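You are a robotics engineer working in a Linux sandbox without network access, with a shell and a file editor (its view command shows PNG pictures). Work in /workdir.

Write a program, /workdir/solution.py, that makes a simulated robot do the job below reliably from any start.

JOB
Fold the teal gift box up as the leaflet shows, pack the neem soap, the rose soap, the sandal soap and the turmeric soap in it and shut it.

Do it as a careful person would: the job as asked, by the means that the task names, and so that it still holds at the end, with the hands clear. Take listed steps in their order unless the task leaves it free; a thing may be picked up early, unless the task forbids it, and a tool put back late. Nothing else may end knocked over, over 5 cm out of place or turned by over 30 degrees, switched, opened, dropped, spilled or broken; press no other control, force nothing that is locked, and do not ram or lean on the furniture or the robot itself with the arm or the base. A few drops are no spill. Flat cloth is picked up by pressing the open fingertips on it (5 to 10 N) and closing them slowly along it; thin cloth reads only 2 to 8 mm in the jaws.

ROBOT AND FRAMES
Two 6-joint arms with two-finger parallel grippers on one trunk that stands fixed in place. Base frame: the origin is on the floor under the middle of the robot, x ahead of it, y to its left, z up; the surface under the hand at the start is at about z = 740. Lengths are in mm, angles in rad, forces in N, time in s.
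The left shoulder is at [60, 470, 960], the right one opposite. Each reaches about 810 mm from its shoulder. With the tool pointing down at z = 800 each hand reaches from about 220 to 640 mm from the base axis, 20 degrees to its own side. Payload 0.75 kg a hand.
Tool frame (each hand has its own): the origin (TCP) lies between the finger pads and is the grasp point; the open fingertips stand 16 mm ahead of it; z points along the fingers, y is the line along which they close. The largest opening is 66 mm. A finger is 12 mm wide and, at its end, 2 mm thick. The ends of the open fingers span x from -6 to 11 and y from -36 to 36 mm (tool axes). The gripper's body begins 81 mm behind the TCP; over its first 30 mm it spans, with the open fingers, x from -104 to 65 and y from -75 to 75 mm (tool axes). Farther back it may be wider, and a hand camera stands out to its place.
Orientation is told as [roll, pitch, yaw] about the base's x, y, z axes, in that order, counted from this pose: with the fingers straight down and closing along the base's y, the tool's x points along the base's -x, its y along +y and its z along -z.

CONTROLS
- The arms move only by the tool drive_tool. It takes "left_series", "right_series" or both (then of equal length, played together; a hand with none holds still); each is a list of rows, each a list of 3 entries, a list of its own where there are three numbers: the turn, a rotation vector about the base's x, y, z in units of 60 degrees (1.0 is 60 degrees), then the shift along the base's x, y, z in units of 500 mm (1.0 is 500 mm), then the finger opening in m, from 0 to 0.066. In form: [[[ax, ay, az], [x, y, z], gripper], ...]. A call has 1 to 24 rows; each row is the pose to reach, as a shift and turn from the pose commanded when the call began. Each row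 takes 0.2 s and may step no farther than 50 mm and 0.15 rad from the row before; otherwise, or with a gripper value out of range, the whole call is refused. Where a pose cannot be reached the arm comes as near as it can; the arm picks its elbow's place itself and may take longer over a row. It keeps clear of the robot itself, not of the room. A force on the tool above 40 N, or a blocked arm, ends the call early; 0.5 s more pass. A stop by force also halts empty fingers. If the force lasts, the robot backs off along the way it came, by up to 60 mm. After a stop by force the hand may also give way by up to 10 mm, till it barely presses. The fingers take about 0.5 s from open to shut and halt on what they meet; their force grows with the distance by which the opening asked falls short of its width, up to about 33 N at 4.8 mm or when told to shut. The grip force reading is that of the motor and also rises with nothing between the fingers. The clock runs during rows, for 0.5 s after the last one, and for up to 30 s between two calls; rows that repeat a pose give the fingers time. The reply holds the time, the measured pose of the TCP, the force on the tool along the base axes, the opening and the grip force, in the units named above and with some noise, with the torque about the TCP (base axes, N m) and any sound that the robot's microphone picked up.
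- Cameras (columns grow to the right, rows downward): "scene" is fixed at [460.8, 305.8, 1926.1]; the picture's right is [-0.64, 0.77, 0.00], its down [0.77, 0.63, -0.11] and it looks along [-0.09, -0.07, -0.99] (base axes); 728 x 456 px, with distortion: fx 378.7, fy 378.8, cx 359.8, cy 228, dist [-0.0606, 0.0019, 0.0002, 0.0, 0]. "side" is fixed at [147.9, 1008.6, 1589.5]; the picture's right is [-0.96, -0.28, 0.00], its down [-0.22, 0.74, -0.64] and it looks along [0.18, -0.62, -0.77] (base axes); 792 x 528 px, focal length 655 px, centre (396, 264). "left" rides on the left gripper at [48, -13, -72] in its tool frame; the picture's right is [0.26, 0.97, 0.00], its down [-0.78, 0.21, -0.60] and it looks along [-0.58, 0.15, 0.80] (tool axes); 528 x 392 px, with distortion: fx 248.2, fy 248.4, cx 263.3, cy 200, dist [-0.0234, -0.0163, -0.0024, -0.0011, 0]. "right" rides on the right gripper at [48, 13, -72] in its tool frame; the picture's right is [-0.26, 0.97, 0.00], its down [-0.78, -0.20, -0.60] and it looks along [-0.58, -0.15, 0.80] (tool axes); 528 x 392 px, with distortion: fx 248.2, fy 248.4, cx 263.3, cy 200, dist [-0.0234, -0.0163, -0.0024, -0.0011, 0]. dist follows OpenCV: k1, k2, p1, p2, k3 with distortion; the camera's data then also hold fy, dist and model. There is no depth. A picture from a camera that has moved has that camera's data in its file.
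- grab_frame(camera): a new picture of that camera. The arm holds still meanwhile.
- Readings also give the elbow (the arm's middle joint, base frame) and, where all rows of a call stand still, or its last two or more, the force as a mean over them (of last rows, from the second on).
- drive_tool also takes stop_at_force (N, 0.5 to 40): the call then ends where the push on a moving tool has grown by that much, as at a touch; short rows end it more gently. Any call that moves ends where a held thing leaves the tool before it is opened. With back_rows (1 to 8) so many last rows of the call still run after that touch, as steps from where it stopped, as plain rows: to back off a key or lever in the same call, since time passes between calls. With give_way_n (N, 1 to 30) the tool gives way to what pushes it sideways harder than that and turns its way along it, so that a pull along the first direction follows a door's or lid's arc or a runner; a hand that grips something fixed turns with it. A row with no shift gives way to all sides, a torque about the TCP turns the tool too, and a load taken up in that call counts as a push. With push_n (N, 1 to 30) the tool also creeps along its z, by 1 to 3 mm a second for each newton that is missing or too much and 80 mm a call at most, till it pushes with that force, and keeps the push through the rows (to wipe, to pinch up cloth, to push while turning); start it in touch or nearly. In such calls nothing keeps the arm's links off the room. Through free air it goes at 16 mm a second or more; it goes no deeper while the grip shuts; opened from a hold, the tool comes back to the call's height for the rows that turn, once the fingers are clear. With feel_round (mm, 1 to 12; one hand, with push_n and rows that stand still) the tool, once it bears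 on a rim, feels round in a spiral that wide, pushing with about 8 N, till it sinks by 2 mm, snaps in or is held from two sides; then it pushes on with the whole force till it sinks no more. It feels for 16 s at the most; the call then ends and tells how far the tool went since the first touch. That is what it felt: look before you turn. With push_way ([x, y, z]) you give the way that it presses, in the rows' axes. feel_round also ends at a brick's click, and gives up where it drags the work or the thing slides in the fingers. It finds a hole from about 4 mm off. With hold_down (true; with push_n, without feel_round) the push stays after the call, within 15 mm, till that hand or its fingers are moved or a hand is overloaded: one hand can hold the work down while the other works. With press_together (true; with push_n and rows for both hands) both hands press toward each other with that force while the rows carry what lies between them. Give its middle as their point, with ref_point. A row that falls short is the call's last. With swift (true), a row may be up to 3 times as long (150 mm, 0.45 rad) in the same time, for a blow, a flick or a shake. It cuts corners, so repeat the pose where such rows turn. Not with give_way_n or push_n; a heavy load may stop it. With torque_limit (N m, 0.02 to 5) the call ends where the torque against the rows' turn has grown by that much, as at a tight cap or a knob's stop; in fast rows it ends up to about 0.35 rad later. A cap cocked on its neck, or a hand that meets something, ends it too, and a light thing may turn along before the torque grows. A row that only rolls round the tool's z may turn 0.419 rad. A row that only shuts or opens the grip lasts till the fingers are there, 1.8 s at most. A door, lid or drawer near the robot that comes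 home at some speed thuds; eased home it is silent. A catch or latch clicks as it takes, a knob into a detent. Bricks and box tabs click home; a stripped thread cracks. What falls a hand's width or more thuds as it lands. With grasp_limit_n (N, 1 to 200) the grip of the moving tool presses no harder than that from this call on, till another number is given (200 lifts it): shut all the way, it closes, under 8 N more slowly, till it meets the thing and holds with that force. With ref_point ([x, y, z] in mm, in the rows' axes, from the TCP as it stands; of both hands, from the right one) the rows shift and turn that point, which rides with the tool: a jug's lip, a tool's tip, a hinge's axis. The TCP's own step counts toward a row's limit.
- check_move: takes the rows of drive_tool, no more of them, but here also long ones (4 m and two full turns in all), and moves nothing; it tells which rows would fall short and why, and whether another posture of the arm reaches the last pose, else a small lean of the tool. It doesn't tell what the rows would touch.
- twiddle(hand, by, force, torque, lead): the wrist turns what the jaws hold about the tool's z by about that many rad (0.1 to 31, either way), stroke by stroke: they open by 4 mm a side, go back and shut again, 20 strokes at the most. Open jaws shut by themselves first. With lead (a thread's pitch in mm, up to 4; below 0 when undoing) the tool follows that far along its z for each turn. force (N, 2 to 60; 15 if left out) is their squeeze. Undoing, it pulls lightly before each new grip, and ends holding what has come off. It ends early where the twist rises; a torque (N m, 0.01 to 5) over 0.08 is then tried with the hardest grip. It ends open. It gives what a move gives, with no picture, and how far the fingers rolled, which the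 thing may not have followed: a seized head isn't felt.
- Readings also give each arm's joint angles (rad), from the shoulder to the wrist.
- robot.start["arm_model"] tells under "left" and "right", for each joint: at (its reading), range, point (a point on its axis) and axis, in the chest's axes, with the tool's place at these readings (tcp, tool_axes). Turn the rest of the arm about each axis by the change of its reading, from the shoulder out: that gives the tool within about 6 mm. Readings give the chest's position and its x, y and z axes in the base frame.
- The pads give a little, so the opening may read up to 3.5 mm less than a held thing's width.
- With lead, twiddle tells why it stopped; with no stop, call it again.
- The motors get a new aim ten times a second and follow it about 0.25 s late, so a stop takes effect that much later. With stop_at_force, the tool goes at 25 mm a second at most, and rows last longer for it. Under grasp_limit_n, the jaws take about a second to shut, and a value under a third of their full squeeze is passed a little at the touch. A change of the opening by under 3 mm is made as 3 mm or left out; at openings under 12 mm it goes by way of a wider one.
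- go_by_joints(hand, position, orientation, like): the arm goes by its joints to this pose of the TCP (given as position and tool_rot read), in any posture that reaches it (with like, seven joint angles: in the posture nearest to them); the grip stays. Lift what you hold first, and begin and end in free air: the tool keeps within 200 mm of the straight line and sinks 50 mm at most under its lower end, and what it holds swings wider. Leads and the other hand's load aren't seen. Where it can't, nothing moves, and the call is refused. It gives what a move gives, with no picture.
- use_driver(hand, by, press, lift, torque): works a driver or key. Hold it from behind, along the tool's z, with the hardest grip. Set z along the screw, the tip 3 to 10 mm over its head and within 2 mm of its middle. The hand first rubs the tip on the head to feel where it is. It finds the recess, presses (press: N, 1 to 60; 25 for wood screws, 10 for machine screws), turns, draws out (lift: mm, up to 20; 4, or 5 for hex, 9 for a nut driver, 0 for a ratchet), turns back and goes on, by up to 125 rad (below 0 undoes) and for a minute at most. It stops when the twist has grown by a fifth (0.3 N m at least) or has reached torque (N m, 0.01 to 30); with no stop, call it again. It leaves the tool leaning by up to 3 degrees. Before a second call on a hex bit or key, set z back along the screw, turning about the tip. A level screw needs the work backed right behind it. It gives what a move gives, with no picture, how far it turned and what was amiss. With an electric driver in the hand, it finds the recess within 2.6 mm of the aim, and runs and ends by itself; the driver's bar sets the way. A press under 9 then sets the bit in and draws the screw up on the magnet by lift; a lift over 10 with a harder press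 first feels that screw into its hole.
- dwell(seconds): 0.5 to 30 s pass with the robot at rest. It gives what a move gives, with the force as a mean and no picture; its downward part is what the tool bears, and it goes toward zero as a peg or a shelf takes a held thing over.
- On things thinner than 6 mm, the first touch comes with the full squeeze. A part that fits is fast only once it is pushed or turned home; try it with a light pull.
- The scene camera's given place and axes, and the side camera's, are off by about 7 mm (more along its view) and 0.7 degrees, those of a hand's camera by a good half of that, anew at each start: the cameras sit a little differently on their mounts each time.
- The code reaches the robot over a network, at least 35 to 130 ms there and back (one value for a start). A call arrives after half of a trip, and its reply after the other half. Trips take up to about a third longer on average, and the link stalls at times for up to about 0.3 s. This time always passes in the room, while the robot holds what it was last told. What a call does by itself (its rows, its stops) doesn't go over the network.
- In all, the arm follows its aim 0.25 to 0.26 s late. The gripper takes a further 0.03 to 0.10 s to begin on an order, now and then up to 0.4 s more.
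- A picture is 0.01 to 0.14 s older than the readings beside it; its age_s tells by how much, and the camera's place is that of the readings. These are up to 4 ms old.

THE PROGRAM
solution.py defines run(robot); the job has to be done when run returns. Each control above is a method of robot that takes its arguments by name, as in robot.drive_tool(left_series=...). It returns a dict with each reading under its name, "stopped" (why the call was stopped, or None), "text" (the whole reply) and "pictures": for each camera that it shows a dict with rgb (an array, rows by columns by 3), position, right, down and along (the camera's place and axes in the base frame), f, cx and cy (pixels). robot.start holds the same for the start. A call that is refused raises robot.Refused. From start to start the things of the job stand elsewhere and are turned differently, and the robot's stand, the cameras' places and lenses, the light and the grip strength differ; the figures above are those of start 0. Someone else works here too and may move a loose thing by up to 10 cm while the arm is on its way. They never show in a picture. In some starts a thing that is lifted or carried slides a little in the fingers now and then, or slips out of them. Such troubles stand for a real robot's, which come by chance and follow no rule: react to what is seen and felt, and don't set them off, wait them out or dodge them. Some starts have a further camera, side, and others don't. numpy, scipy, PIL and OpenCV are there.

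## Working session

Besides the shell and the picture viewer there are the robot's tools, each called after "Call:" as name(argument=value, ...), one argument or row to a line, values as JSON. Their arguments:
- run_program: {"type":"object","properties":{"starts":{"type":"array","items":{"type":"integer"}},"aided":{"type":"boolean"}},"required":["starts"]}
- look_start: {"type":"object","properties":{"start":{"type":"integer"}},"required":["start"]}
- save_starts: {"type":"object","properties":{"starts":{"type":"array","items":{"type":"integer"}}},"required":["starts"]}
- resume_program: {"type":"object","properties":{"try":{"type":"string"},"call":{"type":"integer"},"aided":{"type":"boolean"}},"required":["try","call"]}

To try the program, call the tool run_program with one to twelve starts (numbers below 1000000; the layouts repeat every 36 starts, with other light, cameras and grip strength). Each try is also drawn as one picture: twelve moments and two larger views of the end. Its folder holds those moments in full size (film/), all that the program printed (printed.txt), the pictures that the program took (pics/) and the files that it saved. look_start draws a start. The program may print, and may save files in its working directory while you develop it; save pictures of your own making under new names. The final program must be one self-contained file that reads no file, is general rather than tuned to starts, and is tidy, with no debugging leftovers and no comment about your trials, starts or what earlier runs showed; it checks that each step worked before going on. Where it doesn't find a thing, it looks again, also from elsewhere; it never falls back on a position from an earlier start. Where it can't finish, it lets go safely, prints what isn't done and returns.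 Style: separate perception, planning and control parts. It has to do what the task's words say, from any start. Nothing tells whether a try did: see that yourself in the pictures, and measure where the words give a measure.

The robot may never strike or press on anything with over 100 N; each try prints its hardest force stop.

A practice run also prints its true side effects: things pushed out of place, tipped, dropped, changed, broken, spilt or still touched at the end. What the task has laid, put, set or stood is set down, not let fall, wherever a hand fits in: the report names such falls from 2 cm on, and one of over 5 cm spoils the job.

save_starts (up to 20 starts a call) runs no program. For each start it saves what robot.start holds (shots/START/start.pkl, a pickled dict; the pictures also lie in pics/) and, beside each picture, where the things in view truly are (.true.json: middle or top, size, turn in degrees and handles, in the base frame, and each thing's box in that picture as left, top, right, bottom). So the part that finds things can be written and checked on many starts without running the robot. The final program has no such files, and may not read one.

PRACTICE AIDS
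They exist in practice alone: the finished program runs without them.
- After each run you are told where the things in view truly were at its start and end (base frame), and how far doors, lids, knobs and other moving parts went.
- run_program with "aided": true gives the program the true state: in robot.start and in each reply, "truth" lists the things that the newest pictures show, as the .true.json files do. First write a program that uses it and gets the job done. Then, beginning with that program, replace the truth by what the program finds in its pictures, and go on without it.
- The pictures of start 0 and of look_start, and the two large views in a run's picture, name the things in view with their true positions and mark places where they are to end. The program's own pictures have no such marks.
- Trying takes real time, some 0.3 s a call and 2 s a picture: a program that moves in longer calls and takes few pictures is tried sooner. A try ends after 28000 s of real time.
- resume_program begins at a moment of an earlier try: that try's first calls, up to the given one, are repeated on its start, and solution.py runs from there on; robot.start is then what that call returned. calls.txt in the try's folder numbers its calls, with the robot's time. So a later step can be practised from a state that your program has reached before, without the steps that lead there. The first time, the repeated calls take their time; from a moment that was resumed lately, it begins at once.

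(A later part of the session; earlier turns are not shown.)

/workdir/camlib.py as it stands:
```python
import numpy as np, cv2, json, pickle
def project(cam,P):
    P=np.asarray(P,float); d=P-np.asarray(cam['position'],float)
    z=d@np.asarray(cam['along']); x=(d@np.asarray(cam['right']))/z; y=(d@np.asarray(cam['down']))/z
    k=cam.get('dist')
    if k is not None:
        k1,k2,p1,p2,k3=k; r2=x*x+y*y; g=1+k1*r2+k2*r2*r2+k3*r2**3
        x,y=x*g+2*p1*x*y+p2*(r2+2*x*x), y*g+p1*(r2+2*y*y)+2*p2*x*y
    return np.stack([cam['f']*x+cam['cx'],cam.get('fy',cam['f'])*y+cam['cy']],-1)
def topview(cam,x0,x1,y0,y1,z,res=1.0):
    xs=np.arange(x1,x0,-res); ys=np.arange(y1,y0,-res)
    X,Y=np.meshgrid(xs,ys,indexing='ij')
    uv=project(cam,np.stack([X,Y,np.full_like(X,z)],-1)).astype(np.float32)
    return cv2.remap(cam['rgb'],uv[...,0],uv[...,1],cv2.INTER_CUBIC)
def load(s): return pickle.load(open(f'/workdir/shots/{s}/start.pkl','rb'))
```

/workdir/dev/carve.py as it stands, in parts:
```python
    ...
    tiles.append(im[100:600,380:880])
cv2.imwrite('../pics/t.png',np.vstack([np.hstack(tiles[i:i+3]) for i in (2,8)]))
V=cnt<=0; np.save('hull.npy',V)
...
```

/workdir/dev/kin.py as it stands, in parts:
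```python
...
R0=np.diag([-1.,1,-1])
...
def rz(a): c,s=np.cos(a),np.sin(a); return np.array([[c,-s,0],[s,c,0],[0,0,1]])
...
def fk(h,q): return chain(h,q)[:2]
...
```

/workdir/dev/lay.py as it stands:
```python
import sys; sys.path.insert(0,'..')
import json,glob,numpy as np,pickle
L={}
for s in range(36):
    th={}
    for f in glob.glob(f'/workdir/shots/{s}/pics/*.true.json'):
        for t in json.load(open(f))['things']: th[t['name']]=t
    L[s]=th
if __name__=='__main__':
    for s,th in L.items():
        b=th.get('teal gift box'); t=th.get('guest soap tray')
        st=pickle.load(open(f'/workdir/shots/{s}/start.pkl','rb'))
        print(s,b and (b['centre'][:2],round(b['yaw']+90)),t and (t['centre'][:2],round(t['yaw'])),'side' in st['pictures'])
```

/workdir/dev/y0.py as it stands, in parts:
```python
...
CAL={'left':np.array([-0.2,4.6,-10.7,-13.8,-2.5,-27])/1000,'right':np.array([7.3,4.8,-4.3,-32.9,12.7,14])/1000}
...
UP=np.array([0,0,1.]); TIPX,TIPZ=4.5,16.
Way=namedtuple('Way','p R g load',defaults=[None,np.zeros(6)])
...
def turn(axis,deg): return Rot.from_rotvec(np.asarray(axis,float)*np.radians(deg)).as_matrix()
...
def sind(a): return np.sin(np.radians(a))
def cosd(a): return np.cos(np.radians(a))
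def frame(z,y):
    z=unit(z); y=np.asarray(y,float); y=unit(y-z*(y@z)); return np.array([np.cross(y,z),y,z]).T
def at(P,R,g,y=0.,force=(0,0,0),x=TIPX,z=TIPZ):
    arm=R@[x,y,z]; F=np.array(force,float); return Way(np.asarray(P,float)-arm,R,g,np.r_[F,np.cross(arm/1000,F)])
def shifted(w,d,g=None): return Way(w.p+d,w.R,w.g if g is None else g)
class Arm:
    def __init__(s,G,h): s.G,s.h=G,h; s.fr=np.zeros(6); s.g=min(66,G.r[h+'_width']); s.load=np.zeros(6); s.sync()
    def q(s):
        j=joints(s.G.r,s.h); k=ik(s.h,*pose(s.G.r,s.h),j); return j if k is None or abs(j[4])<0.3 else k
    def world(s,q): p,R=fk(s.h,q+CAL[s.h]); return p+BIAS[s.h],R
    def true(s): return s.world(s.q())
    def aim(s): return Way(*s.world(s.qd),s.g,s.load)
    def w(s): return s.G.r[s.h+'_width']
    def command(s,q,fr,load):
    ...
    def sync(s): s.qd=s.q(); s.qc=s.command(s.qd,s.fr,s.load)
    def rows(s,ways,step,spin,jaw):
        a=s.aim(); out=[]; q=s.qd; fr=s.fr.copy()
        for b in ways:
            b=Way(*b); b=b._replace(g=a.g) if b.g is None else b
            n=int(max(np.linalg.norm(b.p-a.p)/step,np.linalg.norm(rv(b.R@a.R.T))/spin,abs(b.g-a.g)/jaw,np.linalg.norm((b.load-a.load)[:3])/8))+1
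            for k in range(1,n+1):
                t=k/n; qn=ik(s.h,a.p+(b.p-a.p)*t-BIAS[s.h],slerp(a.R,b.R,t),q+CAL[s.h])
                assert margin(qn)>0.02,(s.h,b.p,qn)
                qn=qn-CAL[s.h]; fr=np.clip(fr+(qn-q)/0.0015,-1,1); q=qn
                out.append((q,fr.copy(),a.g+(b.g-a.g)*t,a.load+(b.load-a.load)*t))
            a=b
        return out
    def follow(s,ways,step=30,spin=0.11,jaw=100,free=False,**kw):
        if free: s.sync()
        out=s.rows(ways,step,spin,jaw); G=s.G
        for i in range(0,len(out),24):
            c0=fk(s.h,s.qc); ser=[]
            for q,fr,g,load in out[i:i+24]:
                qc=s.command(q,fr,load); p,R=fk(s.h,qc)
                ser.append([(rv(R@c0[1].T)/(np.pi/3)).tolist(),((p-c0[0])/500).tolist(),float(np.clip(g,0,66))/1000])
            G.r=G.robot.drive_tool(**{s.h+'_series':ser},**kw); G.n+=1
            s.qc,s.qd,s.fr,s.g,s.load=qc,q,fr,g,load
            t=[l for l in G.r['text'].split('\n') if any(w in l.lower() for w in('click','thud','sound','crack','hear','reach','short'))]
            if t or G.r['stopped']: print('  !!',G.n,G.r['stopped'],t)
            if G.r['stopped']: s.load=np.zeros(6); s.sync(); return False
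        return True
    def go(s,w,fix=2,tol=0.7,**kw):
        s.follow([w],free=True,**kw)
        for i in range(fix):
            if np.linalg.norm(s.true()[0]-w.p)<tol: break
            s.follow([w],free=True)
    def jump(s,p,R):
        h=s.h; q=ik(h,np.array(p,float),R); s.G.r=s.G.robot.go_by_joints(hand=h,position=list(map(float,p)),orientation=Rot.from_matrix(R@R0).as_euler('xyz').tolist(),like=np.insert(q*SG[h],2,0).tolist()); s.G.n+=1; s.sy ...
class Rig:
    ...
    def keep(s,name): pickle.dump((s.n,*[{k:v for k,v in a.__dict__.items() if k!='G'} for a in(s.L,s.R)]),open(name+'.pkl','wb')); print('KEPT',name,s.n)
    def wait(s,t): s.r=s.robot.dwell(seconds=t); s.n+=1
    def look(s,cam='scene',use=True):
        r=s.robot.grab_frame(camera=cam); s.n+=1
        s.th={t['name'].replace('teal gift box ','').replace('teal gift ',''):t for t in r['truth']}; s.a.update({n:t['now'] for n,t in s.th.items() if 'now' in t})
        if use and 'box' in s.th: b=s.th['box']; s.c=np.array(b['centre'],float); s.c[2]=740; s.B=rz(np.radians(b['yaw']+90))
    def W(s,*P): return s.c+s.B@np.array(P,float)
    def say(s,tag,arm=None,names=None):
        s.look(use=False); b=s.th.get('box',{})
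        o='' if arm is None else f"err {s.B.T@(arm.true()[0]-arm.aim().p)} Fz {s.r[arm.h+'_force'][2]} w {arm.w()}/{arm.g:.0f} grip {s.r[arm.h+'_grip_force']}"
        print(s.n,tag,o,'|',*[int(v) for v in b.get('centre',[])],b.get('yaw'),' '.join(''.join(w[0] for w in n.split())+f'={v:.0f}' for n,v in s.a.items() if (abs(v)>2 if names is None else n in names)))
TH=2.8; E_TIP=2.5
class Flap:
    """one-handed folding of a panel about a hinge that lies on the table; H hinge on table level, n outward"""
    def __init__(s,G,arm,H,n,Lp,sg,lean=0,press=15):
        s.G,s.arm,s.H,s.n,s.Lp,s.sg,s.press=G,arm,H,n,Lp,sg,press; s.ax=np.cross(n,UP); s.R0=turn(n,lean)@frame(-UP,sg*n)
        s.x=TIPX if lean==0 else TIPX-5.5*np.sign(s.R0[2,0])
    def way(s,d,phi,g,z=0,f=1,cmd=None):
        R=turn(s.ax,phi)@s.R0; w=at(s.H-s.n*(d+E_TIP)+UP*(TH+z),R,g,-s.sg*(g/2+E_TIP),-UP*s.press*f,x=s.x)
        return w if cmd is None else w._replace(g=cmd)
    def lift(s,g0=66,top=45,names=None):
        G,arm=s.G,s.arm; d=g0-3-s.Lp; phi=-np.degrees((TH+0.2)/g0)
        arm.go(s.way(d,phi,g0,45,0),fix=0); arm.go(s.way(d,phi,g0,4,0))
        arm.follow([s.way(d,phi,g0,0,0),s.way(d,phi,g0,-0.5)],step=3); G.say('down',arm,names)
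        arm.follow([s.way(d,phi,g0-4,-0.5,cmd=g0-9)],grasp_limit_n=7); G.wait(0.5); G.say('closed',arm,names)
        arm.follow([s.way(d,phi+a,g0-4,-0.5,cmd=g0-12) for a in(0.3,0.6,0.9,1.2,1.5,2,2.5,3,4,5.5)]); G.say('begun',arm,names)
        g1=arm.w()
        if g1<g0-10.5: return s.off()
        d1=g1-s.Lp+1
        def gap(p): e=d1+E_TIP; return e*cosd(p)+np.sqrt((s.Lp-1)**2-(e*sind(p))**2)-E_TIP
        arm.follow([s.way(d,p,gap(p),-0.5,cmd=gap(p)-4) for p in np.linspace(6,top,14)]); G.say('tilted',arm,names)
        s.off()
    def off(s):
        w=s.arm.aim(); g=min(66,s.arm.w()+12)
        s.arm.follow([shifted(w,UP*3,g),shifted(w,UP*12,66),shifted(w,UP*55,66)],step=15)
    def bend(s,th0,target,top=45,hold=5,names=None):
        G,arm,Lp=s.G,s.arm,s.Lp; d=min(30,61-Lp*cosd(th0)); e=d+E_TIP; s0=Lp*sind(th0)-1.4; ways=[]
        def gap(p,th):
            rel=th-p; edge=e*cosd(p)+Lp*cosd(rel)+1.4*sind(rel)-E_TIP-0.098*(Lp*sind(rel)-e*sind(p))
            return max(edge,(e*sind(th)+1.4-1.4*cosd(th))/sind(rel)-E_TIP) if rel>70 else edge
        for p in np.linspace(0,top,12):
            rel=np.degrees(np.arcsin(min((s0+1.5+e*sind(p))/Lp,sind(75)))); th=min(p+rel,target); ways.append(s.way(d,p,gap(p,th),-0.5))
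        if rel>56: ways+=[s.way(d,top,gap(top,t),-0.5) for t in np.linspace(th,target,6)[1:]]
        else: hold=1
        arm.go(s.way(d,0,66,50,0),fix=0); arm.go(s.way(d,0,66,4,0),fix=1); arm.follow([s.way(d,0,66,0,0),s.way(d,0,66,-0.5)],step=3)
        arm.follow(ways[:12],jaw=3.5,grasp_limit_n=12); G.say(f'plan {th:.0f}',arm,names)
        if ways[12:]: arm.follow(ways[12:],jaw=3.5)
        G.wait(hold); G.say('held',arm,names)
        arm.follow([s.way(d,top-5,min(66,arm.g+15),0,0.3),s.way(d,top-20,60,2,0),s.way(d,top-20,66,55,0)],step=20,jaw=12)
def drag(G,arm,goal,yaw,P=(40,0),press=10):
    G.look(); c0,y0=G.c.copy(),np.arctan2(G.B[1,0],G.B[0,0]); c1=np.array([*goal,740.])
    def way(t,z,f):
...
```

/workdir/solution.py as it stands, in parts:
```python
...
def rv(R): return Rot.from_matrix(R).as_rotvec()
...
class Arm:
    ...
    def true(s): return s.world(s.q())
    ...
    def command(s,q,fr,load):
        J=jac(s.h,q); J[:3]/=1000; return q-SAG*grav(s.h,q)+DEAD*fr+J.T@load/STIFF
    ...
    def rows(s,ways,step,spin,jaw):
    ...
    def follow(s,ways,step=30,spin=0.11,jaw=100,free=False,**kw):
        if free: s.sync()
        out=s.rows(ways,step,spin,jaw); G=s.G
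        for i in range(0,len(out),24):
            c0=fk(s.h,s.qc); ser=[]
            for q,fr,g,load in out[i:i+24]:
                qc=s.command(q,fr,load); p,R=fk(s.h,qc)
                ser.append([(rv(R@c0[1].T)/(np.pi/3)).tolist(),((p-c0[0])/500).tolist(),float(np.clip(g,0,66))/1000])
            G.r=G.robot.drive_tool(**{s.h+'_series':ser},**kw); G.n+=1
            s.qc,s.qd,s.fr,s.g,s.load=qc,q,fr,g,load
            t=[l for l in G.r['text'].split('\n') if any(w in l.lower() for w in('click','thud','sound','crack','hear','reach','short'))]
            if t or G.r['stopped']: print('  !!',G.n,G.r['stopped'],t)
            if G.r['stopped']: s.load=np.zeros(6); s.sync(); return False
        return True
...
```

View /workdir/pics/m.png

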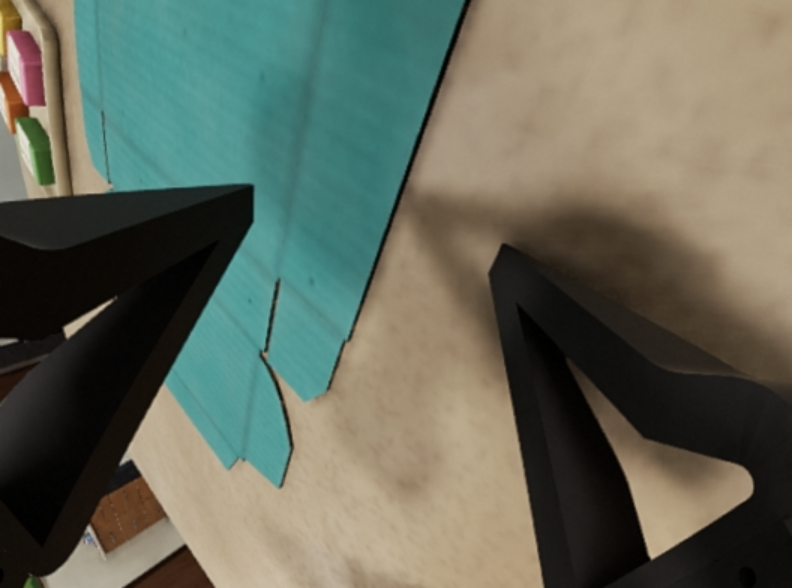

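View /workdir/pics/l3.png

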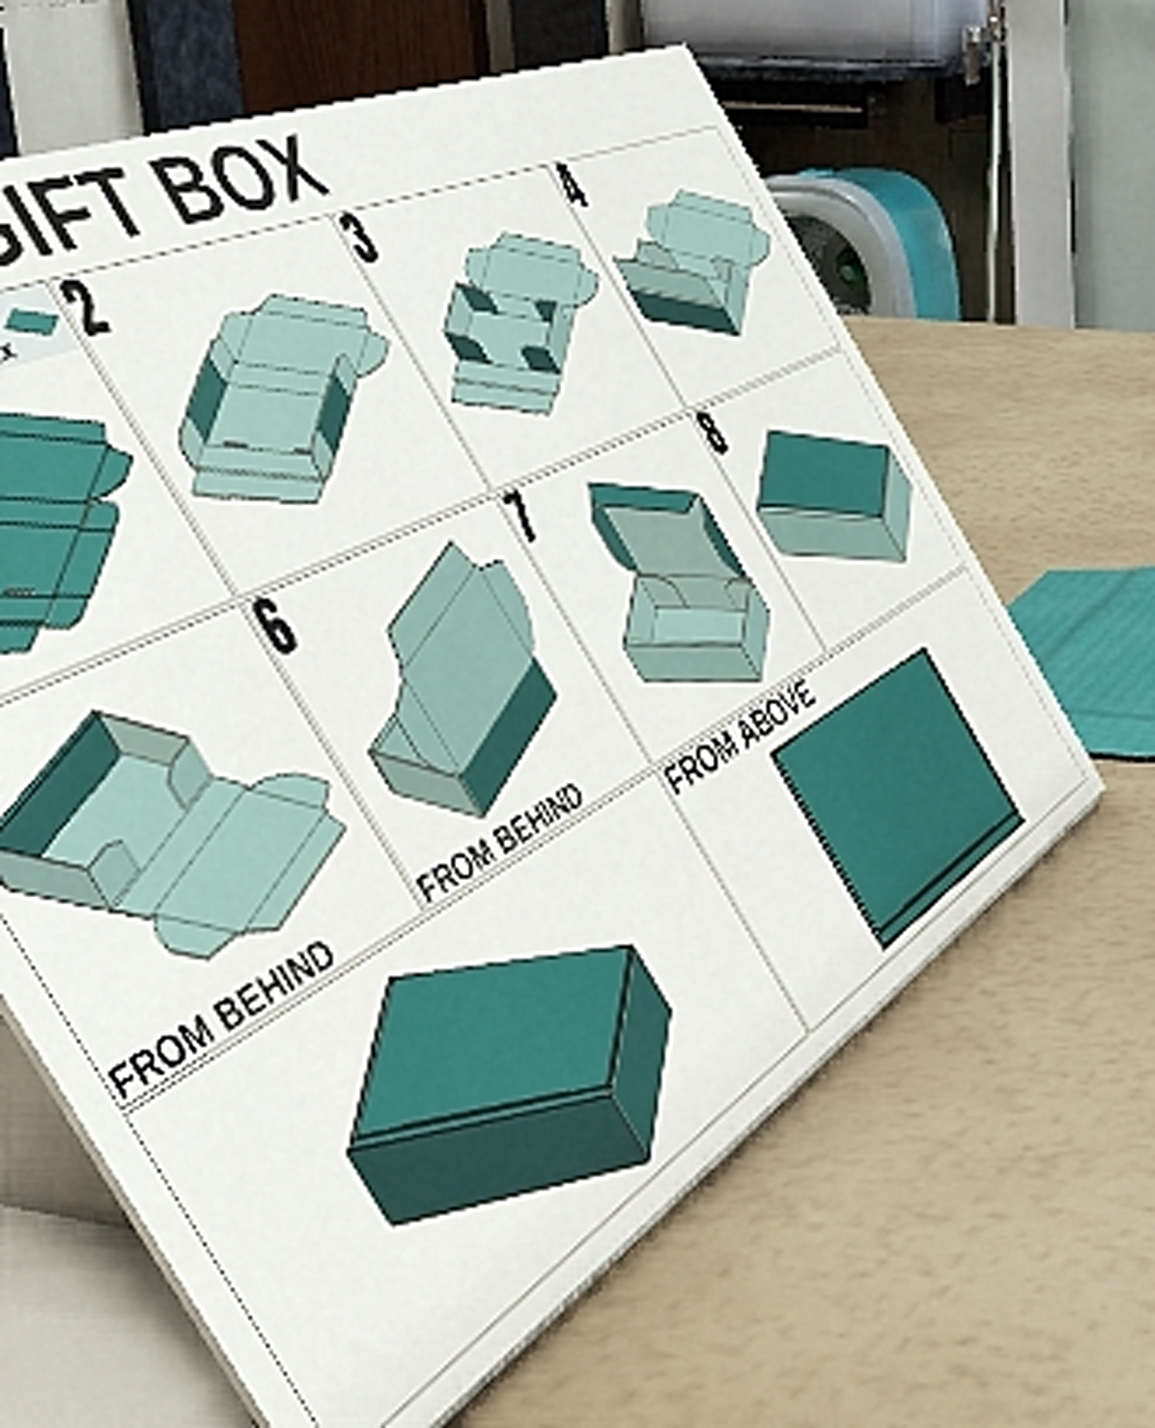

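```bash
cd /workdir/dev; cat tops.py; python3 - <<'E'
import sys; sys.path.insert(0,'..')
from camlib import *
from lay import L
ims=[]
for s in [0,2,9,10,13,19,23,33]:
    st=load(s); c=st['pictures']['scene']
    im=topview(c,0,900,-600,800,740,3.0)[...,::-1].copy()
    for x in range(0,900,100): cv2.line(im,(0,int((900-x)/3)),(6,int((900-x)/3)),(0,0,255)); cv2.putText(im,str(x),(7,int((900-x)/3)+3),0,0.3,(0,0,255))
    for y in range(-500,800,100): cv2.line(im,(int((800-y)/3),0),(int((800-y)/3),6),(0,0,255)); cv2.putText(im,str(y//100),(int((800-y)/3)-4,16),0,0.3,(0,0,255))
    for sy,col in((470,(0,255,255)),(-470,(255,0,255))):
        for r in (450,600,720): cv2.circle(im,(int((800-sy)/3),int((900-60)/3)),int(r/3),col,1)
    cv2.putText(im,str(s),(430,40),0,0.6,(255,255,255),2)
    ims.append(im)
cv2.imwrite('../pics/t.png',np.vstack([np.hstack(ims[i:i+2]) for i in range(0,8,2)]))
E
```

```text
import sys; sys.path.insert(0,'..')
from camlib import *
T=[]
for s in range(36):
    c=load(s)['pictures']['scene']; im=topview(c,0,900,-520,800,740,4.2)[...,::-1].copy()
    for x in (100,200,400,600): cv2.line(im,(0,int((900-x)/4.2)),(8,int((900-x)/4.2)),(0,0,255),1)
    for y in (470,-470): cv2.circle(im,(int((800-y)/4.2),int(840/4.2)),int(598/4.2),(0,255,0),1); cv2.circle(im,(int((800-y)/4.2),int(840/4.2)),int(700/4.2),(0,255,255),1)
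    cv2.putText(im,str(s),(4,16),0,0.6,(0,0,255),2); T.append(im)
cv2.imwrite('../pics/m.png',np.vstack([np.hstack(T[i:i+6]) for i in range(0,36,6)]))
```

View /workdir/pics/t.png

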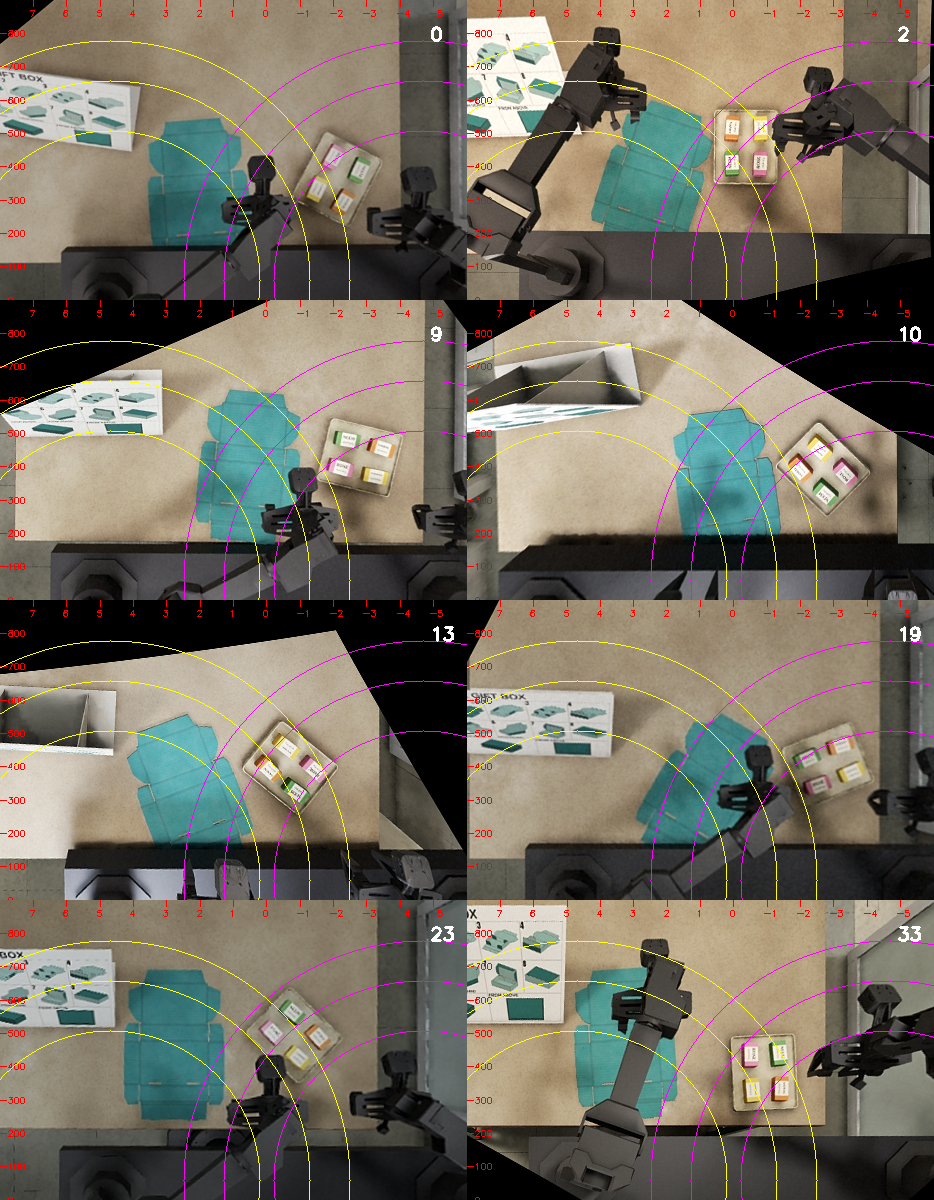

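```bash
cd /workdir/dev; python3 - <<'E'
import sys; sys.path.insert(0,'..')
from camlib import *
from scipy.ndimage import map_coordinates
# silhouette edge of the platform against the table: find for each camera the x at table level where it turns dark
A=[];b=[]
for s in range(36):
    st=load(s)
    for n in('scene','side'):
        if n not in st['pictures']: continue
        c=st['pictures'][n]; xs=np.arange(60,330,1.); out=[]
        for y in np.arange(330,600,15):
            uv=project(c,np.c_[xs,np.full_like(xs,y),np.full_like(xs,740)]); v=map_coordinates(c['rgb'].astype(float)[...,0]-c['rgb'].astype(float)[...,2],[uv[:,1],uv[:,0]],order=1,cval=np.nan)
            g=np.nan_to_num(v[6:]-v[:-6]); k=g.argmax()
            if g[k]>12: out.append(xs[k+3])
        if len(out)>5: p=c['position']; A.append((s,n,round(p[0]),round(p[2]),np.median(out)))
A.sort(key=lambda a:(a[2]-150)/(a[3]-800))
print([(a[0],a[1][:2],round((a[2]-150)/(a[3]-800),2),a[4]) for a in A])
E
```

```text
[(33, 'si', -0.83, np.float64(260.0)), (11, 'si', -0.82, np.float64(260.0)), (4, 'si', -0.74, np.float64(263.0)), (21, 'si', -0.7, np.float64(262.0)), (24, 'si', -0.58, np.float64(242.0)), (35, 'si', -0.55, np.float64(233.0)), (15, 'si', -0.49, np.float64(231.0)), (27, 'si', -0.46, np.float64(233.0)), (23, 'si', -0.44, np.float64(223.0)), (7, 'si', -0.43, np.float64(233.0)), (25, 'si', -0.43, np.float64(232.0)), (8, 'si', -0.42, np.float64(235.0)), (6, 'sc', -0.4, np.float64(215.0)), (14, 'si', -0.38, np.float64(222.5)), (1, 'si', -0.37, np.float64(221.0)), (31, 'si', -0.33, np.float64(214.0)), (2, 'si', -0.28, np.float64(204.0)), (26, 'si', -0.25, np.float64(204.0)), (13, 'si', -0.22, np.float64(215.0)), (5, 'si', -0.22, np.float64(206.0)), (24, 'sc', -0.2, np.float64(193.0)), (18, 'si', -0.2,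 np.float64(203.0)), (26, 'sc', -0.19, np.float64(284.0)), (10, 'si', -0.17, np.float64(226.5)), (32, 'si', -0.16, np.float64(198.0)), (32, 'sc', -0.15, np.float64(195.0)), (20, 'si', -0.13, np.float64(190.5)), (2, 'sc', -0.12, np.float64(209.0)), (9, 'si', -0.1, np.float64(193.5)), (30, 'si', -0.1, np.float64(187.5)), (28, 'si', -0.1, np.float64(200.0)), (33, 'sc', -0.09, np.float64(222.0)), (17, 'si', -0.05, np.float64(195.0)), (19, 'si', -0.04, np.float64(190.0)), (12, 'si', -0.03, np.float64(183.0)), (0, 'si', -0.0, np.float64(189.0)), (16, 'si', 0.08, np.float64(174.0)), (34, 'si', 0.09, np.float64(182.0)), (28, 'sc', 0.15, np.float64(190.0)), (29, 'si', 0.17, np.float64(177.0)), (11, 'sc', 0.18, np.float64(169.0)), (35, 'sc', 0.18, np.float64(164.0)), (17, 'sc', 0.18, np.float64(181.0)), (23, 'sc', 0.23, np.float64(215.0)), (3, 'sc', 0.23, np.float64(228.0)), (27, 'sc', 0.24, np.float64(168.0)), (30, 'sc', 0.28, np.float64(200.0)), (19, 'sc', 0.29, np.float64(171.0)), (34, 'sc', 0.29, np.float64(169.0)), (3, 'si', 0.3, np.float64(220.0)), (22, 'si', 0.31, np.float64(223.0)), (25, 'sc', 0.32, np.float64(174.0)), (18, 'sc', 0.32, np.float64(172.0)), (15, 'sc', 0.33, np.float64(172.5)), (31, 'sc', 0.34, np.float64(167.0)), (14, 'sc', 0.34, np.float64(226.5)), (7, 'sc', 0.37, np.float64(175.0)), (20, 'sc', 0.39, np.float64(154.0)), (5, 'sc', 0.41, np.float64(159.0)), (1, 'sc', 0.42, np.float64(160.0)), (22, 'sc', 0.44, np.float64(211.0)), (21, 'sc', 0.44, np.float64(222.0)), (9, 'sc', 0.45, np.float64(178.0)), (4, 'sc', 0.48, np.float64(204.0)), (16, 'sc', 0.5, np.float64(184.0)), (8, 'sc', 0.51, np.float64(175.5)), (29, 'sc', 0.61, np.float64(165.0)), (13, 'sc', 0.89, np.float64(174.5)), (10, 'sc', 1.22, np.float64(198.0))]
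```

```bash
cd /workdir/dev
python3 - <<'E'
s=open('y0.py').read()
head=s[:s.index('TH=2.8')]
head=head.replace("""            if G.r['stopped']: s.load=np.zeros(6); s.sync(); return False
""","""            if G.r['stopped']: s.load=np.zeros(6); s.sync(); return False
""")
head=head.replace("""                qn=qn-CAL[s.h]; fr""","""                clear(s.h,qn,a.g+(b.g-a.g)*t)
                qn=qn-CAL[s.h]; fr""")
head=head.replace("class Arm:","""BODY=np.array([[x,y,z] for x in(-37,25) for y in(-75,0,75) for z in(-72,-103)]+[[62,y,z] for y in(-28,28) for z in(-73,-93)]+[[x,y,z] for x in(-114,-60) for y in(-22,22) for z in(-96,-145)]+[[x,y,-200] for x in(-35,35) for y in(-35,35)])
def clear(h,q,g):
    p,R=fk(h,q); P=p+np.r_[BODY,[[x,s*(g/2+26),-50] for x in(-27,27) for s in(1,-1)]]@R.T
    d=np.maximum(P[:,0]-183,P[:,2]-830).min(); z=P[:,2].min()-743
    if min(d,z)<3: print('CLEAR',h,p,round(d),round(z))
class Arm:""")
head=head.replace("    def jump(s,p,R):","""    def over(s,w,h=110):
        a=s.aim(); top=lambda v:Way(np.r_[v.p[:2],max(v.p[2],756+h)],v.R,v.g)
        s.follow([top(a),top(w)],free=True,step=45,spin=0.13)
    def jump(s,p,R):""")
head=head.replace("    def say(s,","    def D(s,*P): return s.B@np.array(P,float)\n    def say(s,")
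body='''TH=2.8; E_TIP=2.5
def low(R): return TIPX-5.5*np.clip(R[2,0]/0.05,-1,1)
class Flap:
    def __init__(s,G,arm,H,n,Lp,sg,lean=0,press=17,names=None):
        s.G,s.arm,s.H,s.n,s.Lp,s.sg,s.press,s.names=G,arm,H,n,Lp,sg,press,names; s.ax=np.cross(n,UP); s.R0=turn(n,lean)@frame(-UP,sg*n); s.x=low(s.R0)
    def way(s,d,phi,g,z=-0.5,f=1,cmd=None):
        R=turn(s.ax,phi)@s.R0; w=at(s.H-s.n*(d+E_TIP)+UP*(TH+z),R,g,-s.sg*(g/2+E_TIP),-UP*s.press*f,x=s.x)
        return w if cmd is None else w._replace(g=cmd)
    def land(s,d,phi,h):
        arm=s.arm; arm.over(s.way(d,phi,66,h,0),h); arm.go(s.way(d,phi,66,4,0),fix=1)
        arm.follow([s.way(d,phi,66,0,0),s.way(d,phi,66)],step=3)
    def lift(s,top=50,squeeze=8):
        G,arm=s.G,s.arm; d=63-s.Lp; phi=-2.6; s.land(d,phi,60); G.say('down',arm,s.names)
        arm.follow([s.way(d,phi,62,cmd=52)],grasp_limit_n=squeeze); G.wait(0.5); g1=arm.w()
        if g1<55: G.say('miss',arm,s.names); return s.off(d,phi,g1)
        e=g1-s.Lp+1+E_TIP
        def gap(p): return e*cosd(p)+np.sqrt((s.Lp-1)**2-(e*sind(p))**2)-E_TIP
        arm.follow([s.way(d,phi+a,g1,cmd=52) for a in(0.3,0.6,1,1.5,2,2.6,3.3,4.2,5.5)]+[s.way(d,p,gap(p),cmd=min(52,gap(p)-10)) for p in np.linspace(5,top,14)]); G.say(f'tilted {g1}',arm,s.names)
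        G.wait(1.5); s.off(d,top,arm.w())
    def off(s,d,p,g):
        s.arm.follow([s.way(d,p,max(g,min(g+12,66))),s.way(d,min(p,30),66),s.way(d,min(p,30),66,2,0),s.way(d,min(p,25),66,50,0)],step=20,jaw=14)
    def bend(s,th0,target,top=45,hold=4):
        G,arm,Lp=s.G,s.arm,s.Lp; d=min(30,61-Lp*cosd(th0)); e=d+E_TIP; s0=Lp*sind(th0)-1.4; ways=[]
        def gap(p,th):
            rel=th-p; edge=e*cosd(p)+Lp*cosd(rel)+1.4*sind(rel)-E_TIP-0.098*(Lp*sind(rel)-e*sind(p))
            return max(edge,(e*sind(th)+1.4-1.4*cosd(th))/sind(rel)-E_TIP) if rel>70 else edge
        for p in np.linspace(0,top,12):
            rel=np.degrees(np.arcsin(min((s0+e*sind(p)*0.85)/Lp,sind(75)))); th=min(p+rel,target); ways.append(s.way(d,p,gap(p,th)))
        if rel>48: ways+=[s.way(d,top,gap(top,t)) for t in np.linspace(th,target,6)[1:]]
        else: hold=1
        s.land(d,0,65)
        arm.follow(ways,jaw=3.5,grasp_limit_n=16); G.wait(hold); G.say(f'held {th:.0f} d {d:.0f}',arm,s.names)
        s.off(d,top,arm.g)
def fold(G,name,Hb,nb,Lp,target,rest,sg,lean=0,arm=None,top=50):
    for k in range(5):
        G.look(); a=sum(G.a.get(n,0) for n in name); print('  ',name[0],round(a),G.c[:2])
        if a>rest: return
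        F=Flap(G,arm or G.L,G.W(*Hb,0),G.D(*nb,0),Lp,sg,lean,names=name)
        if a<10: F.lift(top)
        else: F.bend(a,target)
def side_frame(G,s,ang,u=0):
    e2=G.D(0,s*cosd(ang),sind(ang)); return G.W(u,s*101.5,1.4),e2,G.D(0,-s*sind(ang),cosd(ang))
def carry(G,arm,s,goal,yaw,u=0):
    G.look(); H,e2,n=side_frame(G,s,G.a['left side' if s>0 else 'right side'],u); R=frame(-e2,G.D(0,1,0))
    w=at(H+e2*26,R,30); arm.over(shifted(w,e2*40),60); arm.go(w,fix=1); arm.follow([w._replace(g=0)],jaw=8,grasp_limit_n=15); G.wait(0.5)
    c0=G.c; y0=np.arctan2(G.B[1,0],G.B[0,0]); c1=np.array([*goal,740.]); ws=[]
    for t in np.linspace(0,1,5)[1:]:
        T=rz((np.radians(yaw)-y0)*t); ws.append(Way(c0+(c1-c0)*t+T@(w.p-c0),T@R,0))
    arm.follow(ws,step=15,spin=0.05); arm.go(ws[-1],fix=1); G.say('carried',arm)
    arm.follow([ws[-1]._replace(g=30),shifted(ws[-1],T@e2*40,30)],jaw=10)
'''
open('y1.py','w').write(head+body)
E
cat > e13.py <<'E'
def run(robot):
    G=Rig(robot); G.L.jump([330,330,950],R0); G.R.jump([330,-400,950],R0)
    fold(G,['left side'],(0,101.5),(0,1),48.2,128,68,1)
    carry(G,G.L,1,(398,120),0)
    fold(G,['right side'],(-35,-101.5),(0,-1),48.2,128,68,-1,lean=15)
    G.L.over(Way(np.array([330,330,900.]),R0,66)); G.say('end'); G.keep('sides')
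E
cat kin.py y1.py e13.py > ../solution.py; python3 mock.py 9 0 398 120 | grep -v '^[0-9]' | head -20;  python3 mock.py 9 40 398 120 | grep -v '^[0-9]'| head; python3 -c "
from kin import *
exec(open('y1.py').read().split('class Arm')[0])
print((turn([0,-1,0],15)@frame(-UP,[0,1,0]))[:,2])"
```

```text
   left side 0 [398. 120.]
   left side 0 [398. 120.]
   left side 0 [398. 120.]
   left side 0 [398. 120.]
   left side 0 [398. 120.]
   left side 40 [398. 120.]
   left side 40 [398. 120.]
   left side 40 [398. 120.]
   left side 40 [398. 120.]
   left side 40 [398. 120.]
   right side 40 [398. 120.]
   right side 40 [398. 120.]
   right side 40 [398. 120.]
   right side 40 [398. 120.]
   right side 40 [398. 120.]
[ 0.3  0.  -1. ]/workdir/solution.py:51: RuntimeWarning: invalid value encountered in divide
  def unit(v): v=np.asarray(v,float); return v/np.linalg.norm(v)
numpy/linalg/_linalg.py:2431: RuntimeWarning: invalid value encountered in det
  r = _umath_linalg.det(a, signature=signature)
Traceback (most recent call last):
  File "/workdir/dev/mock.py", line 35, in <module>
    import runpy,os; os.chdir('/tmp'); m=Mock(int(sys.argv[1])); runpy.run_path('/workdir/solution.py')['run'](m); print('mock ok',m.calls,'calls',round(m.t),'s')
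                                                                 ~~~~~~~~~~~~~~~~~~~~~~~~~~~~~~~~~~~~~~~~~~~~~^^^
  File "/workdir/solution.py", line 182, in run
    carry(G,G.L,1,(398,120),0)
    ~~~~~^^^^^^^^^^^^^^^^^^^^^
  File "/workdir/solution.py", line 173, in carry
    w=at(H+e2*26,R,30); arm.over(shifted(w,e2*40),60); arm.go(w,fix=1); arm.follow([w._replace(g=0)],jaw=8,grasp_limit_n=15); G.wait(0.5)
                        ~~~~~~~~^^^^^^^^^^^^^^^^^^^^^
  File "/workdir/solution.py", line 109, in over
    s.follow([top(a),top(w)],free=True,step=45,spin=0.13)
    ~~~~~~~~^^^^^^^^^^^^^^^^^^^^^^^^^^^^^^^^^^^^^^^^^^^^^
  File "/workdir/solution.py", line 90, in follow
    out=s.rows(ways,step,spin,jaw); G=s.G
  File "/workdir/solution.py", line 79, in rows
    n=int(max(np.linalg.norm(b.p-a.p)/step,np.linalg.norm(rv(b.R@a.R.T))/spin,abs(b.g-a.g)/jaw,np.linalg.norm((b.load-a.load)[:3])/8))+1
                                                          ~~^^^^^^^^^^^
  File "/workdir/solution.py", line 48, in rv
    def rv(R): return Rot.from_matrix(R).as_rotvec()
                      ~~~~~~~~~~~~~~~^^^
  File "scipy/spatial/transform/_rotation.pyx", line 1159, in scipy.spatial.transform._rotation.Rotation.from_matrix
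numpy.linalg.LinAlgError: SVD did not converge
Traceback (most recent call last):
  File "/workdir/dev/mock.py", line 35, in <module>
    import runpy,os; os.chdir('/tmp'); m=Mock(int(sys.argv[1])); runpy.run_path('/workdir/solution.py')['run'](m); print('mock ok',m.calls,'calls',round(m.t),'s')
                                                                 ~~~~~~~~~~~~~~~~~~~~~~~~~~~~~~~~~~~~~~~~~~~~~^^^
  File "/workdir/solution.py", line 184, in run
    G.L.over(Way(np.array([330,330,900.]),R0,66)); G.say('end'); G.keep('sides')
    ~~~~~~~~^^^^^^^^^^^^^^^^^^^^^^^^^^^^^^^^^^^^^
  File "/workdir/solution.py", line 109, in over
    s.follow([top(a),top(w)],free=True,step=45,spin=0.13)
    ~~~~~~~~^^^^^^^^^^^^^^^^^^^^^^^^^^^^^^^^^^^^^^^^^^^^^
  File "/workdir/solution.py", line 96, in follow
    G.r=G.robot.drive_tool(**{s.h+'_series':ser},**kw); G.n+=1
        ~~~~~~~~~~~~~~~~~~^^^^^^^^^^^^^^^^^^^^^^^^^^^^
  File "/workdir/dev/mock.py", line 24, in drive_tool
    assert np.linalg.norm(p-lp)<50 and Rot.from_matrix(R@lR.T).magnitude()<0.15 and 0<=g<=0.066,(p-lp,Rot.from_matrix(R@lR.T).magnitude(),g)
           ^^^^^^^^^^^^^^^^^^^^^^^^^^^^^^^^^^^^^^^^^^^^^^^^^^^^^^^^^^^^^^^^^^^^^^^^^^^^^^^^^^^^
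AssertionError: (array([-8.4, 49.3, -3.5]), 0.09122172031039905, 0.066)
```

```bash
cd /workdir/dev; python3 - <<'E'
s=open('y1.py').read()
s=s.replace("R=frame(-e2,G.D(0,1,0))","R=frame(-e2,-s*n)")
s=s.replace("""        out=s.rows(ways,step,spin,jaw); G=s.G
""","""        out=[]; G=s.G; last=s.qc
        for q,fr,g,load in s.rows(ways,step,spin,jaw):
            qc=s.command(q,fr,load); (p0,A),(p1,B)=fk(s.h,last),fk(s.h,qc); n=int(max(np.linalg.norm(p1-p0)/48,np.linalg.norm(rv(B@A.T))/0.145))+1
            out+=[(last+(qc-last)*k/n,q,fr,g,load) for k in range(1,n+1)]; last=qc
""")
s=s.replace("""            for q,fr,g,load in out[i:i+24]:
                qc=s.command(q,fr,load); p,R=fk(s.h,qc)
""","""            for qc,q,fr,g,load in out[i:i+24]:
                p,R=fk(s.h,qc)
""").replace("step=45,spin=0.13","step=40,spin=0.13")
open('y1.py','w').write(s)
E
cat kin.py y1.py e13.py > ../solution.py; python3 mock.py 9 1 398 120 2>&1| grep -v '^[0-9 ]' | head -20;  python3 mock.py 9 40 398 120 2>&1| grep -v '^[0-9 ]'| head
```

```text
CLEAR left [402.5 303.5 815.5] 158 -1
CLEAR left [400.  293.2 780.7] 156 -36
CLEAR left [401.3 278.3 761.1] 157 -55
CLEAR left [402.5 263.5 741.6] 158 -75
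CLEAR left [402.5 263.5 741.6] 158 -75
CLEAR left [402.5 263.5 741.6] 158 -75
CLEAR left [402.5 263.5 741.6] 158 -75
CLEAR left [402.5 263.5 741.6] 158 -75
CLEAR left [402.5 263.5 741.6] 158 -75
CLEAR left [402.5 263.5 741.6] 158 -75
CLEAR left [402.5 263.5 741.6] 158 -75
CLEAR left [402.5 263.5 741.6] 158 -75
CLEAR left [402.5 263.5 741.6] 158 -75
CLEAR left [402.5 263.5 741.6] 158 -75
CLEAR left [402.5 263.5 741.6] 158 -75
CLEAR left [402.5 263.5 741.6] 158 -75
CLEAR left [402.5 263.5 741.6] 158 -75
CLEAR left [402.5 263.5 741.6] 158 -75
CLEAR left [402.5 263.5 741.6] 158 -75
CLEAR left [402.5 283.5 742. ] 158 -75
KEPT sides 105
mock ok 69 calls 170 s
```

Call:
run_program(
  starts=[9],
  aided=true,
)

```text
start 9: the program ran to its end; ended at 162 s after 106 calls; force stops 1, the hardest at 40 N; side effects: none; picture: runs/020_start9/film.png
truly, at the start (base frame, mm): teal gift box middle [342.0, 49.0, 741.0], turned -95.0 degrees; neem soap middle [480.0, -239.0, 754.0], turned -100.0 degrees; teal gift box inside top [344.0, 49.0, 743.0], turned -95.0 degrees; rose soap middle [399.0, -220.0, 754.0], turned -105.0 degrees; sandal soap middle [457.0, -340.0, 754.0], turned -107.0 degrees; turmeric soap middle [375.0, -321.0, 754.0], turned -101.0 degrees; teal gift box back wall middle [433.0, 41.0, 741.0], turned to 0.0 degrees (shut 90.0, open 0.0); guest soap tray middle [428.0, -280.0, 747.0], turned 167.0 degrees; teal gift box right side middle [331.0, -76.0, 741.0], turned to 0.0 degrees (shut 90.0, open 0.0); teal gift box front wall middle [252.0, 56.0, 741.0], turned to -0.0 degrees (shut 90.0, open 0.0); teal gift box right back ear middle [421.0, -84.0, 741.0], turned to 0.0 degrees (shut 90.0, open 0.0); teal gift box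 wall top middle [224.0, 59.0, 741.0], turned to -0.0 degrees (shut 90.0, open 0.0); teal gift box right front ear middle [239.0, -68.0, 741.0], turned to -0.0 degrees (shut 90.0, open 0.0); teal gift box left side middle [353.0, 174.0, 741.0], turned to -0.0 degrees (shut 90.0, open 0.0); teal gift box inner wall middle [198.0, 61.0, 741.0], turned to 0.0 degrees (shut 90.0, open 0.0); teal gift box lid middle [518.0, 34.0, 741.0], turned to 0.0 degrees (shut 90.0, open 0.0)
truly, at the end (base frame, mm): teal gift box middle [393.0, 126.0, 742.0], turned -88.0 degrees; neem soap middle [480.0, -239.0, 754.0], turned -100.0 degrees; teal gift box inside top [394.0, 126.0, 743.0], turned -88.0 degrees; rose soap middle [399.0, -220.0, 754.0], turned -105.0 degrees; sandal soap middle [457.0, -340.0, 754.0], turned -107.0 degrees; turmeric soap middle [375.0, -321.0, 754.0], turned -101.0 degrees; teal gift box left front ear middle [297.0, 235.0, 764.0], turned to -1.2 degrees (shut 90.0, open 0.0); teal gift box left side middle [390.0, 237.0, 764.0], turned to 68.4 degrees (shut 90.0, open 0.0); teal gift box left back ear middle [480.0, 240.0, 764.0], turned to -1.3 degrees (shut 90.0, open 0.0); guest soap tray middle [428.0, -280.0, 747.0], turned 167.0 degrees; teal gift box front wall middle [302.0, 124.0, 742.0], turned to 0.1 degrees (shut 90.0, open 0.0); teal gift box wall top middle [275.0, 123.0, 742.0], turned to -0.0 degrees (shut 90.0, open 0.0); teal gift box inner wall middle [248.0, 122.0, 742.0], turned to -0.0 degrees (shut 90.0, open 0.0); teal gift box left lid wing middle [569.0, 246.0, 742.0], turned to 0.1 degrees (shut 90.0, open 0.0); teal gift box back wall middle [484.0, 129.0, 741.0], turned to -0.0 degrees (shut 90.0, open 0.0); box leaflet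 middle [581.0, 515.0, 873.0], turned -89.0 degrees
truly, parts that move: teal gift box back wall turns from 90 (shut) to 0 (open) degrees: 0 at the start, 0 to 0.1 on the way, -0 at the end; teal gift box right side turns from 90 (shut) to 0 (open) degrees: 0 at the start, 0 to 1.4 on the way, 0 at the end; teal gift box front wall turns from 90 (shut) to 0 (open) degrees: -0 at the start, -0.1 to 0.1 on the way, 0.1 at the end; teal gift box right back ear turns from 90 (shut) to 0 (open) degrees: 0 at the start, 0 to 0.5 on the way, 0.5 at the end; teal gift box wall top turns from 90 (shut) to 0 (open) degrees: -0 at the start, -0 to -0 on the way, -0 at the end; teal gift box right front ear turns from 90 (shut) to 0 (open) degrees: -0 at the start, -0 to 0.1 on the way, 0.1 at the end; teal gift box left side turns from 90 (shut) to 0 (open) degrees: -0 at the start, -0 to 125.7 on the way, 68.4 at the end; teal gift box inner wall turns from 90 (shut) to 0 (open) degrees: 0 at the start, 0 to 0 on the way, -0 at the end
   left side 0 [342.  49.]
8 down err [-0.7  2.5  0.6] Fz 27.5 w 65.4/66 grip 0.0 | 342 49 741 -95.0 ls=-0
12 tilted 55.9 err [-0.3  4.5 -1.1] Fz 24.4 w 49.8/41 grip 5.2 | 343 46 741 -95.0 ls=59
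   left side 30 [342.  47.]
22 held 92 d 19 err [ 1.4  1.  -1.6] Fz 20.1 w 42.2/44 grip 0.1 | 342 42 741 -94.0 ls=86
   left side 46 [341.  40.]
31 held 120 d 27 err [ 1.1  1.9 -1.5] Fz 21.6 w 21.3/23 grip 0.0 | 341 38 741 -94.0 ls=125
   left side 70 [338.  35.]
43 carried err [ 1.2  0.4 -0.2] Fz 0.6 w 2.3/0 grip 16.6 | 400 122 741 -89.0 ls=68
   right side 0 [400. 122.]
50 down err [ 0.8  0.4 -0.8] Fz 25.3 w 66.1/66 grip 1.0 | 401 121 741 -89.0 rs=0
  !! 53 stopped in row 23 (left hand): the force on the tool passed its limit at 40 N (the readings are from after the stop); the commanded pose is now the measured one []
54 tilted 63.8 err [0. 0. 0.] Fz -0.1 w 44.1/45 grip 0.1 | 400 120 741 -89.0 rs=0
   right side 0 [399. 123.]
62 down err [-1.8  0.6 -0.9] Fz 23.3 w 66.1/66 grip 0.5 | 399 123 741 -89.0 rs=0
66 tilted 63.5 err [-2.8  0.7 -4.9] Fz 19.1 w 45.2/45 grip 0.1 | 398 122 741 -89.0 rs=0
   right side 0 [398. 123.]
74 down err [ 1.2 -1.9 -0.7] Fz 20.3 w 66.1/66 grip 0.1 | 398 123 741 -89.0 rs=0
78 tilted 60.8 err [-0.6 -0.4 -5.9] Fz 16.9 w 41.4/43 grip 0.1 | 396 123 741 -89.0 rs=1
   right side 1 [396. 124.]
86 down err [-0.   1.6 -0.9] Fz 25.3 w 66.1/66 grip 0.9 | 396 124 741 -88.0 rs=1
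  !! 89 None ["left hand out of reach, approached as far as the arm can: row 20 (row 20: the arm can't take that pose from this posture; short by 3.0 mm and 0.07 rad)"]
90 tilted 64.6 err [-0.2 -7.6 -6.3] Fz 4.5 w 47.9/45 grip 0.0 | 396 122 741 -88.0 rs=1
   right side 1 [395. 125.]
98 down err [ 0.8  3.1 -0.6] Fz 24.6 w 66.1/66 grip 0.4 | 395 126 741 -89.0 rs=1
102 tilted 65.4 err [-1.2  3.7 -6.1] Fz 16.6 w 42.6/45 grip 0.1 | 394 125 741 -89.0 rs=0
106 end  | 393 126 742 -88.0 ls=68
KEPT sides 106
```

```bash
cd /workdir/dev; sed -n 41,48p ../runs/020_start9/calls.txt; cat > e14.py <<'E'
def tips(G,arm,F):
    p,R=arm.true(); g=arm.w(); o=[]
    for sg in(-F.sg,F.sg):
        P=np.array([p+R@[x,sg*(g/2+t),TIPZ] for x in(-1,10) for t in(0,E_TIP)]); o.append((P[:,2].min()-740,(P[[0,2]][np.argmin(P[[0,2],2])]-F.H)@F.n))
    return f"A z {o[0][0]:.1f} n {o[0][1]:.1f} B z {o[1][0]:.1f} n {o[1][1]:.1f} w {g} grip {G.r[arm.h+'_grip_force']} Fz {G.r[arm.h+'_force'][2]} M {np.array(G.r[arm.h+'_moment'])@F.ax:.2f}"
def run(robot):
    G=Rig(robot); L=G.L; L.jump([360,100,900],R0); G.look()
    for lean in(15,0):
        F=Flap(G,L,G.W(-45,-101.5,0),G.D(0,-1,0),48.2,-1,lean,names=['right side']); d=14.8
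        def w(phi,**k): return F.way(d,phi,66,z=-0.5+max(0,-2.3-phi)*1.22,**k)
        L.over(w(-6,f=0),40); L.go(shifted(w(-6,f=0),UP*4),fix=1); L.follow([w(-6,f=0),w(-6)],step=3)
        for phi in(-6,-4.5,-3.5,-2.6,-1.8,-1,0,1.5):
            L.follow([w(phi)]); print(lean,phi,tips(G,L,F))
        L.follow([w(-2.6)]); print('back',tips(G,L,F))
        if lean==0:
            L.follow([F.way(d,-2.6,62,cmd=52)],grasp_limit_n=8); G.wait(0.5); print('closed',tips(G,L,F))
            for phi in(-2,-1.4,-0.8,0,1,3,6,10,15):
                L.follow([F.way(d,phi,62,cmd=52)]); G.look(use=False); print(phi,tips(G,L,F),G.a['right side'])
        L.follow([shifted(L.aim(),UP*30,66)])
E
cat kin.py y1.py e14.py > ../solution.py; python3 mock.py 9 0 400 122 2>&1 | tail -2
```

```text
41 64.4 s drive_tool
42 65.2 s drive_tool
43 65.2 s grab_frame
44 67.4 s drive_tool
45 67.5 s grab_frame
46 69.7 s drive_tool
47 70.7 s drive_tool
48 71.4 s drive_tool
15 A z -4.5 n -19.5 B z 8.3 n 31.1 w 52.0 grip 0.0 Fz -0.5 M 0.04 0.0
mock ok 38 calls 31 s
```

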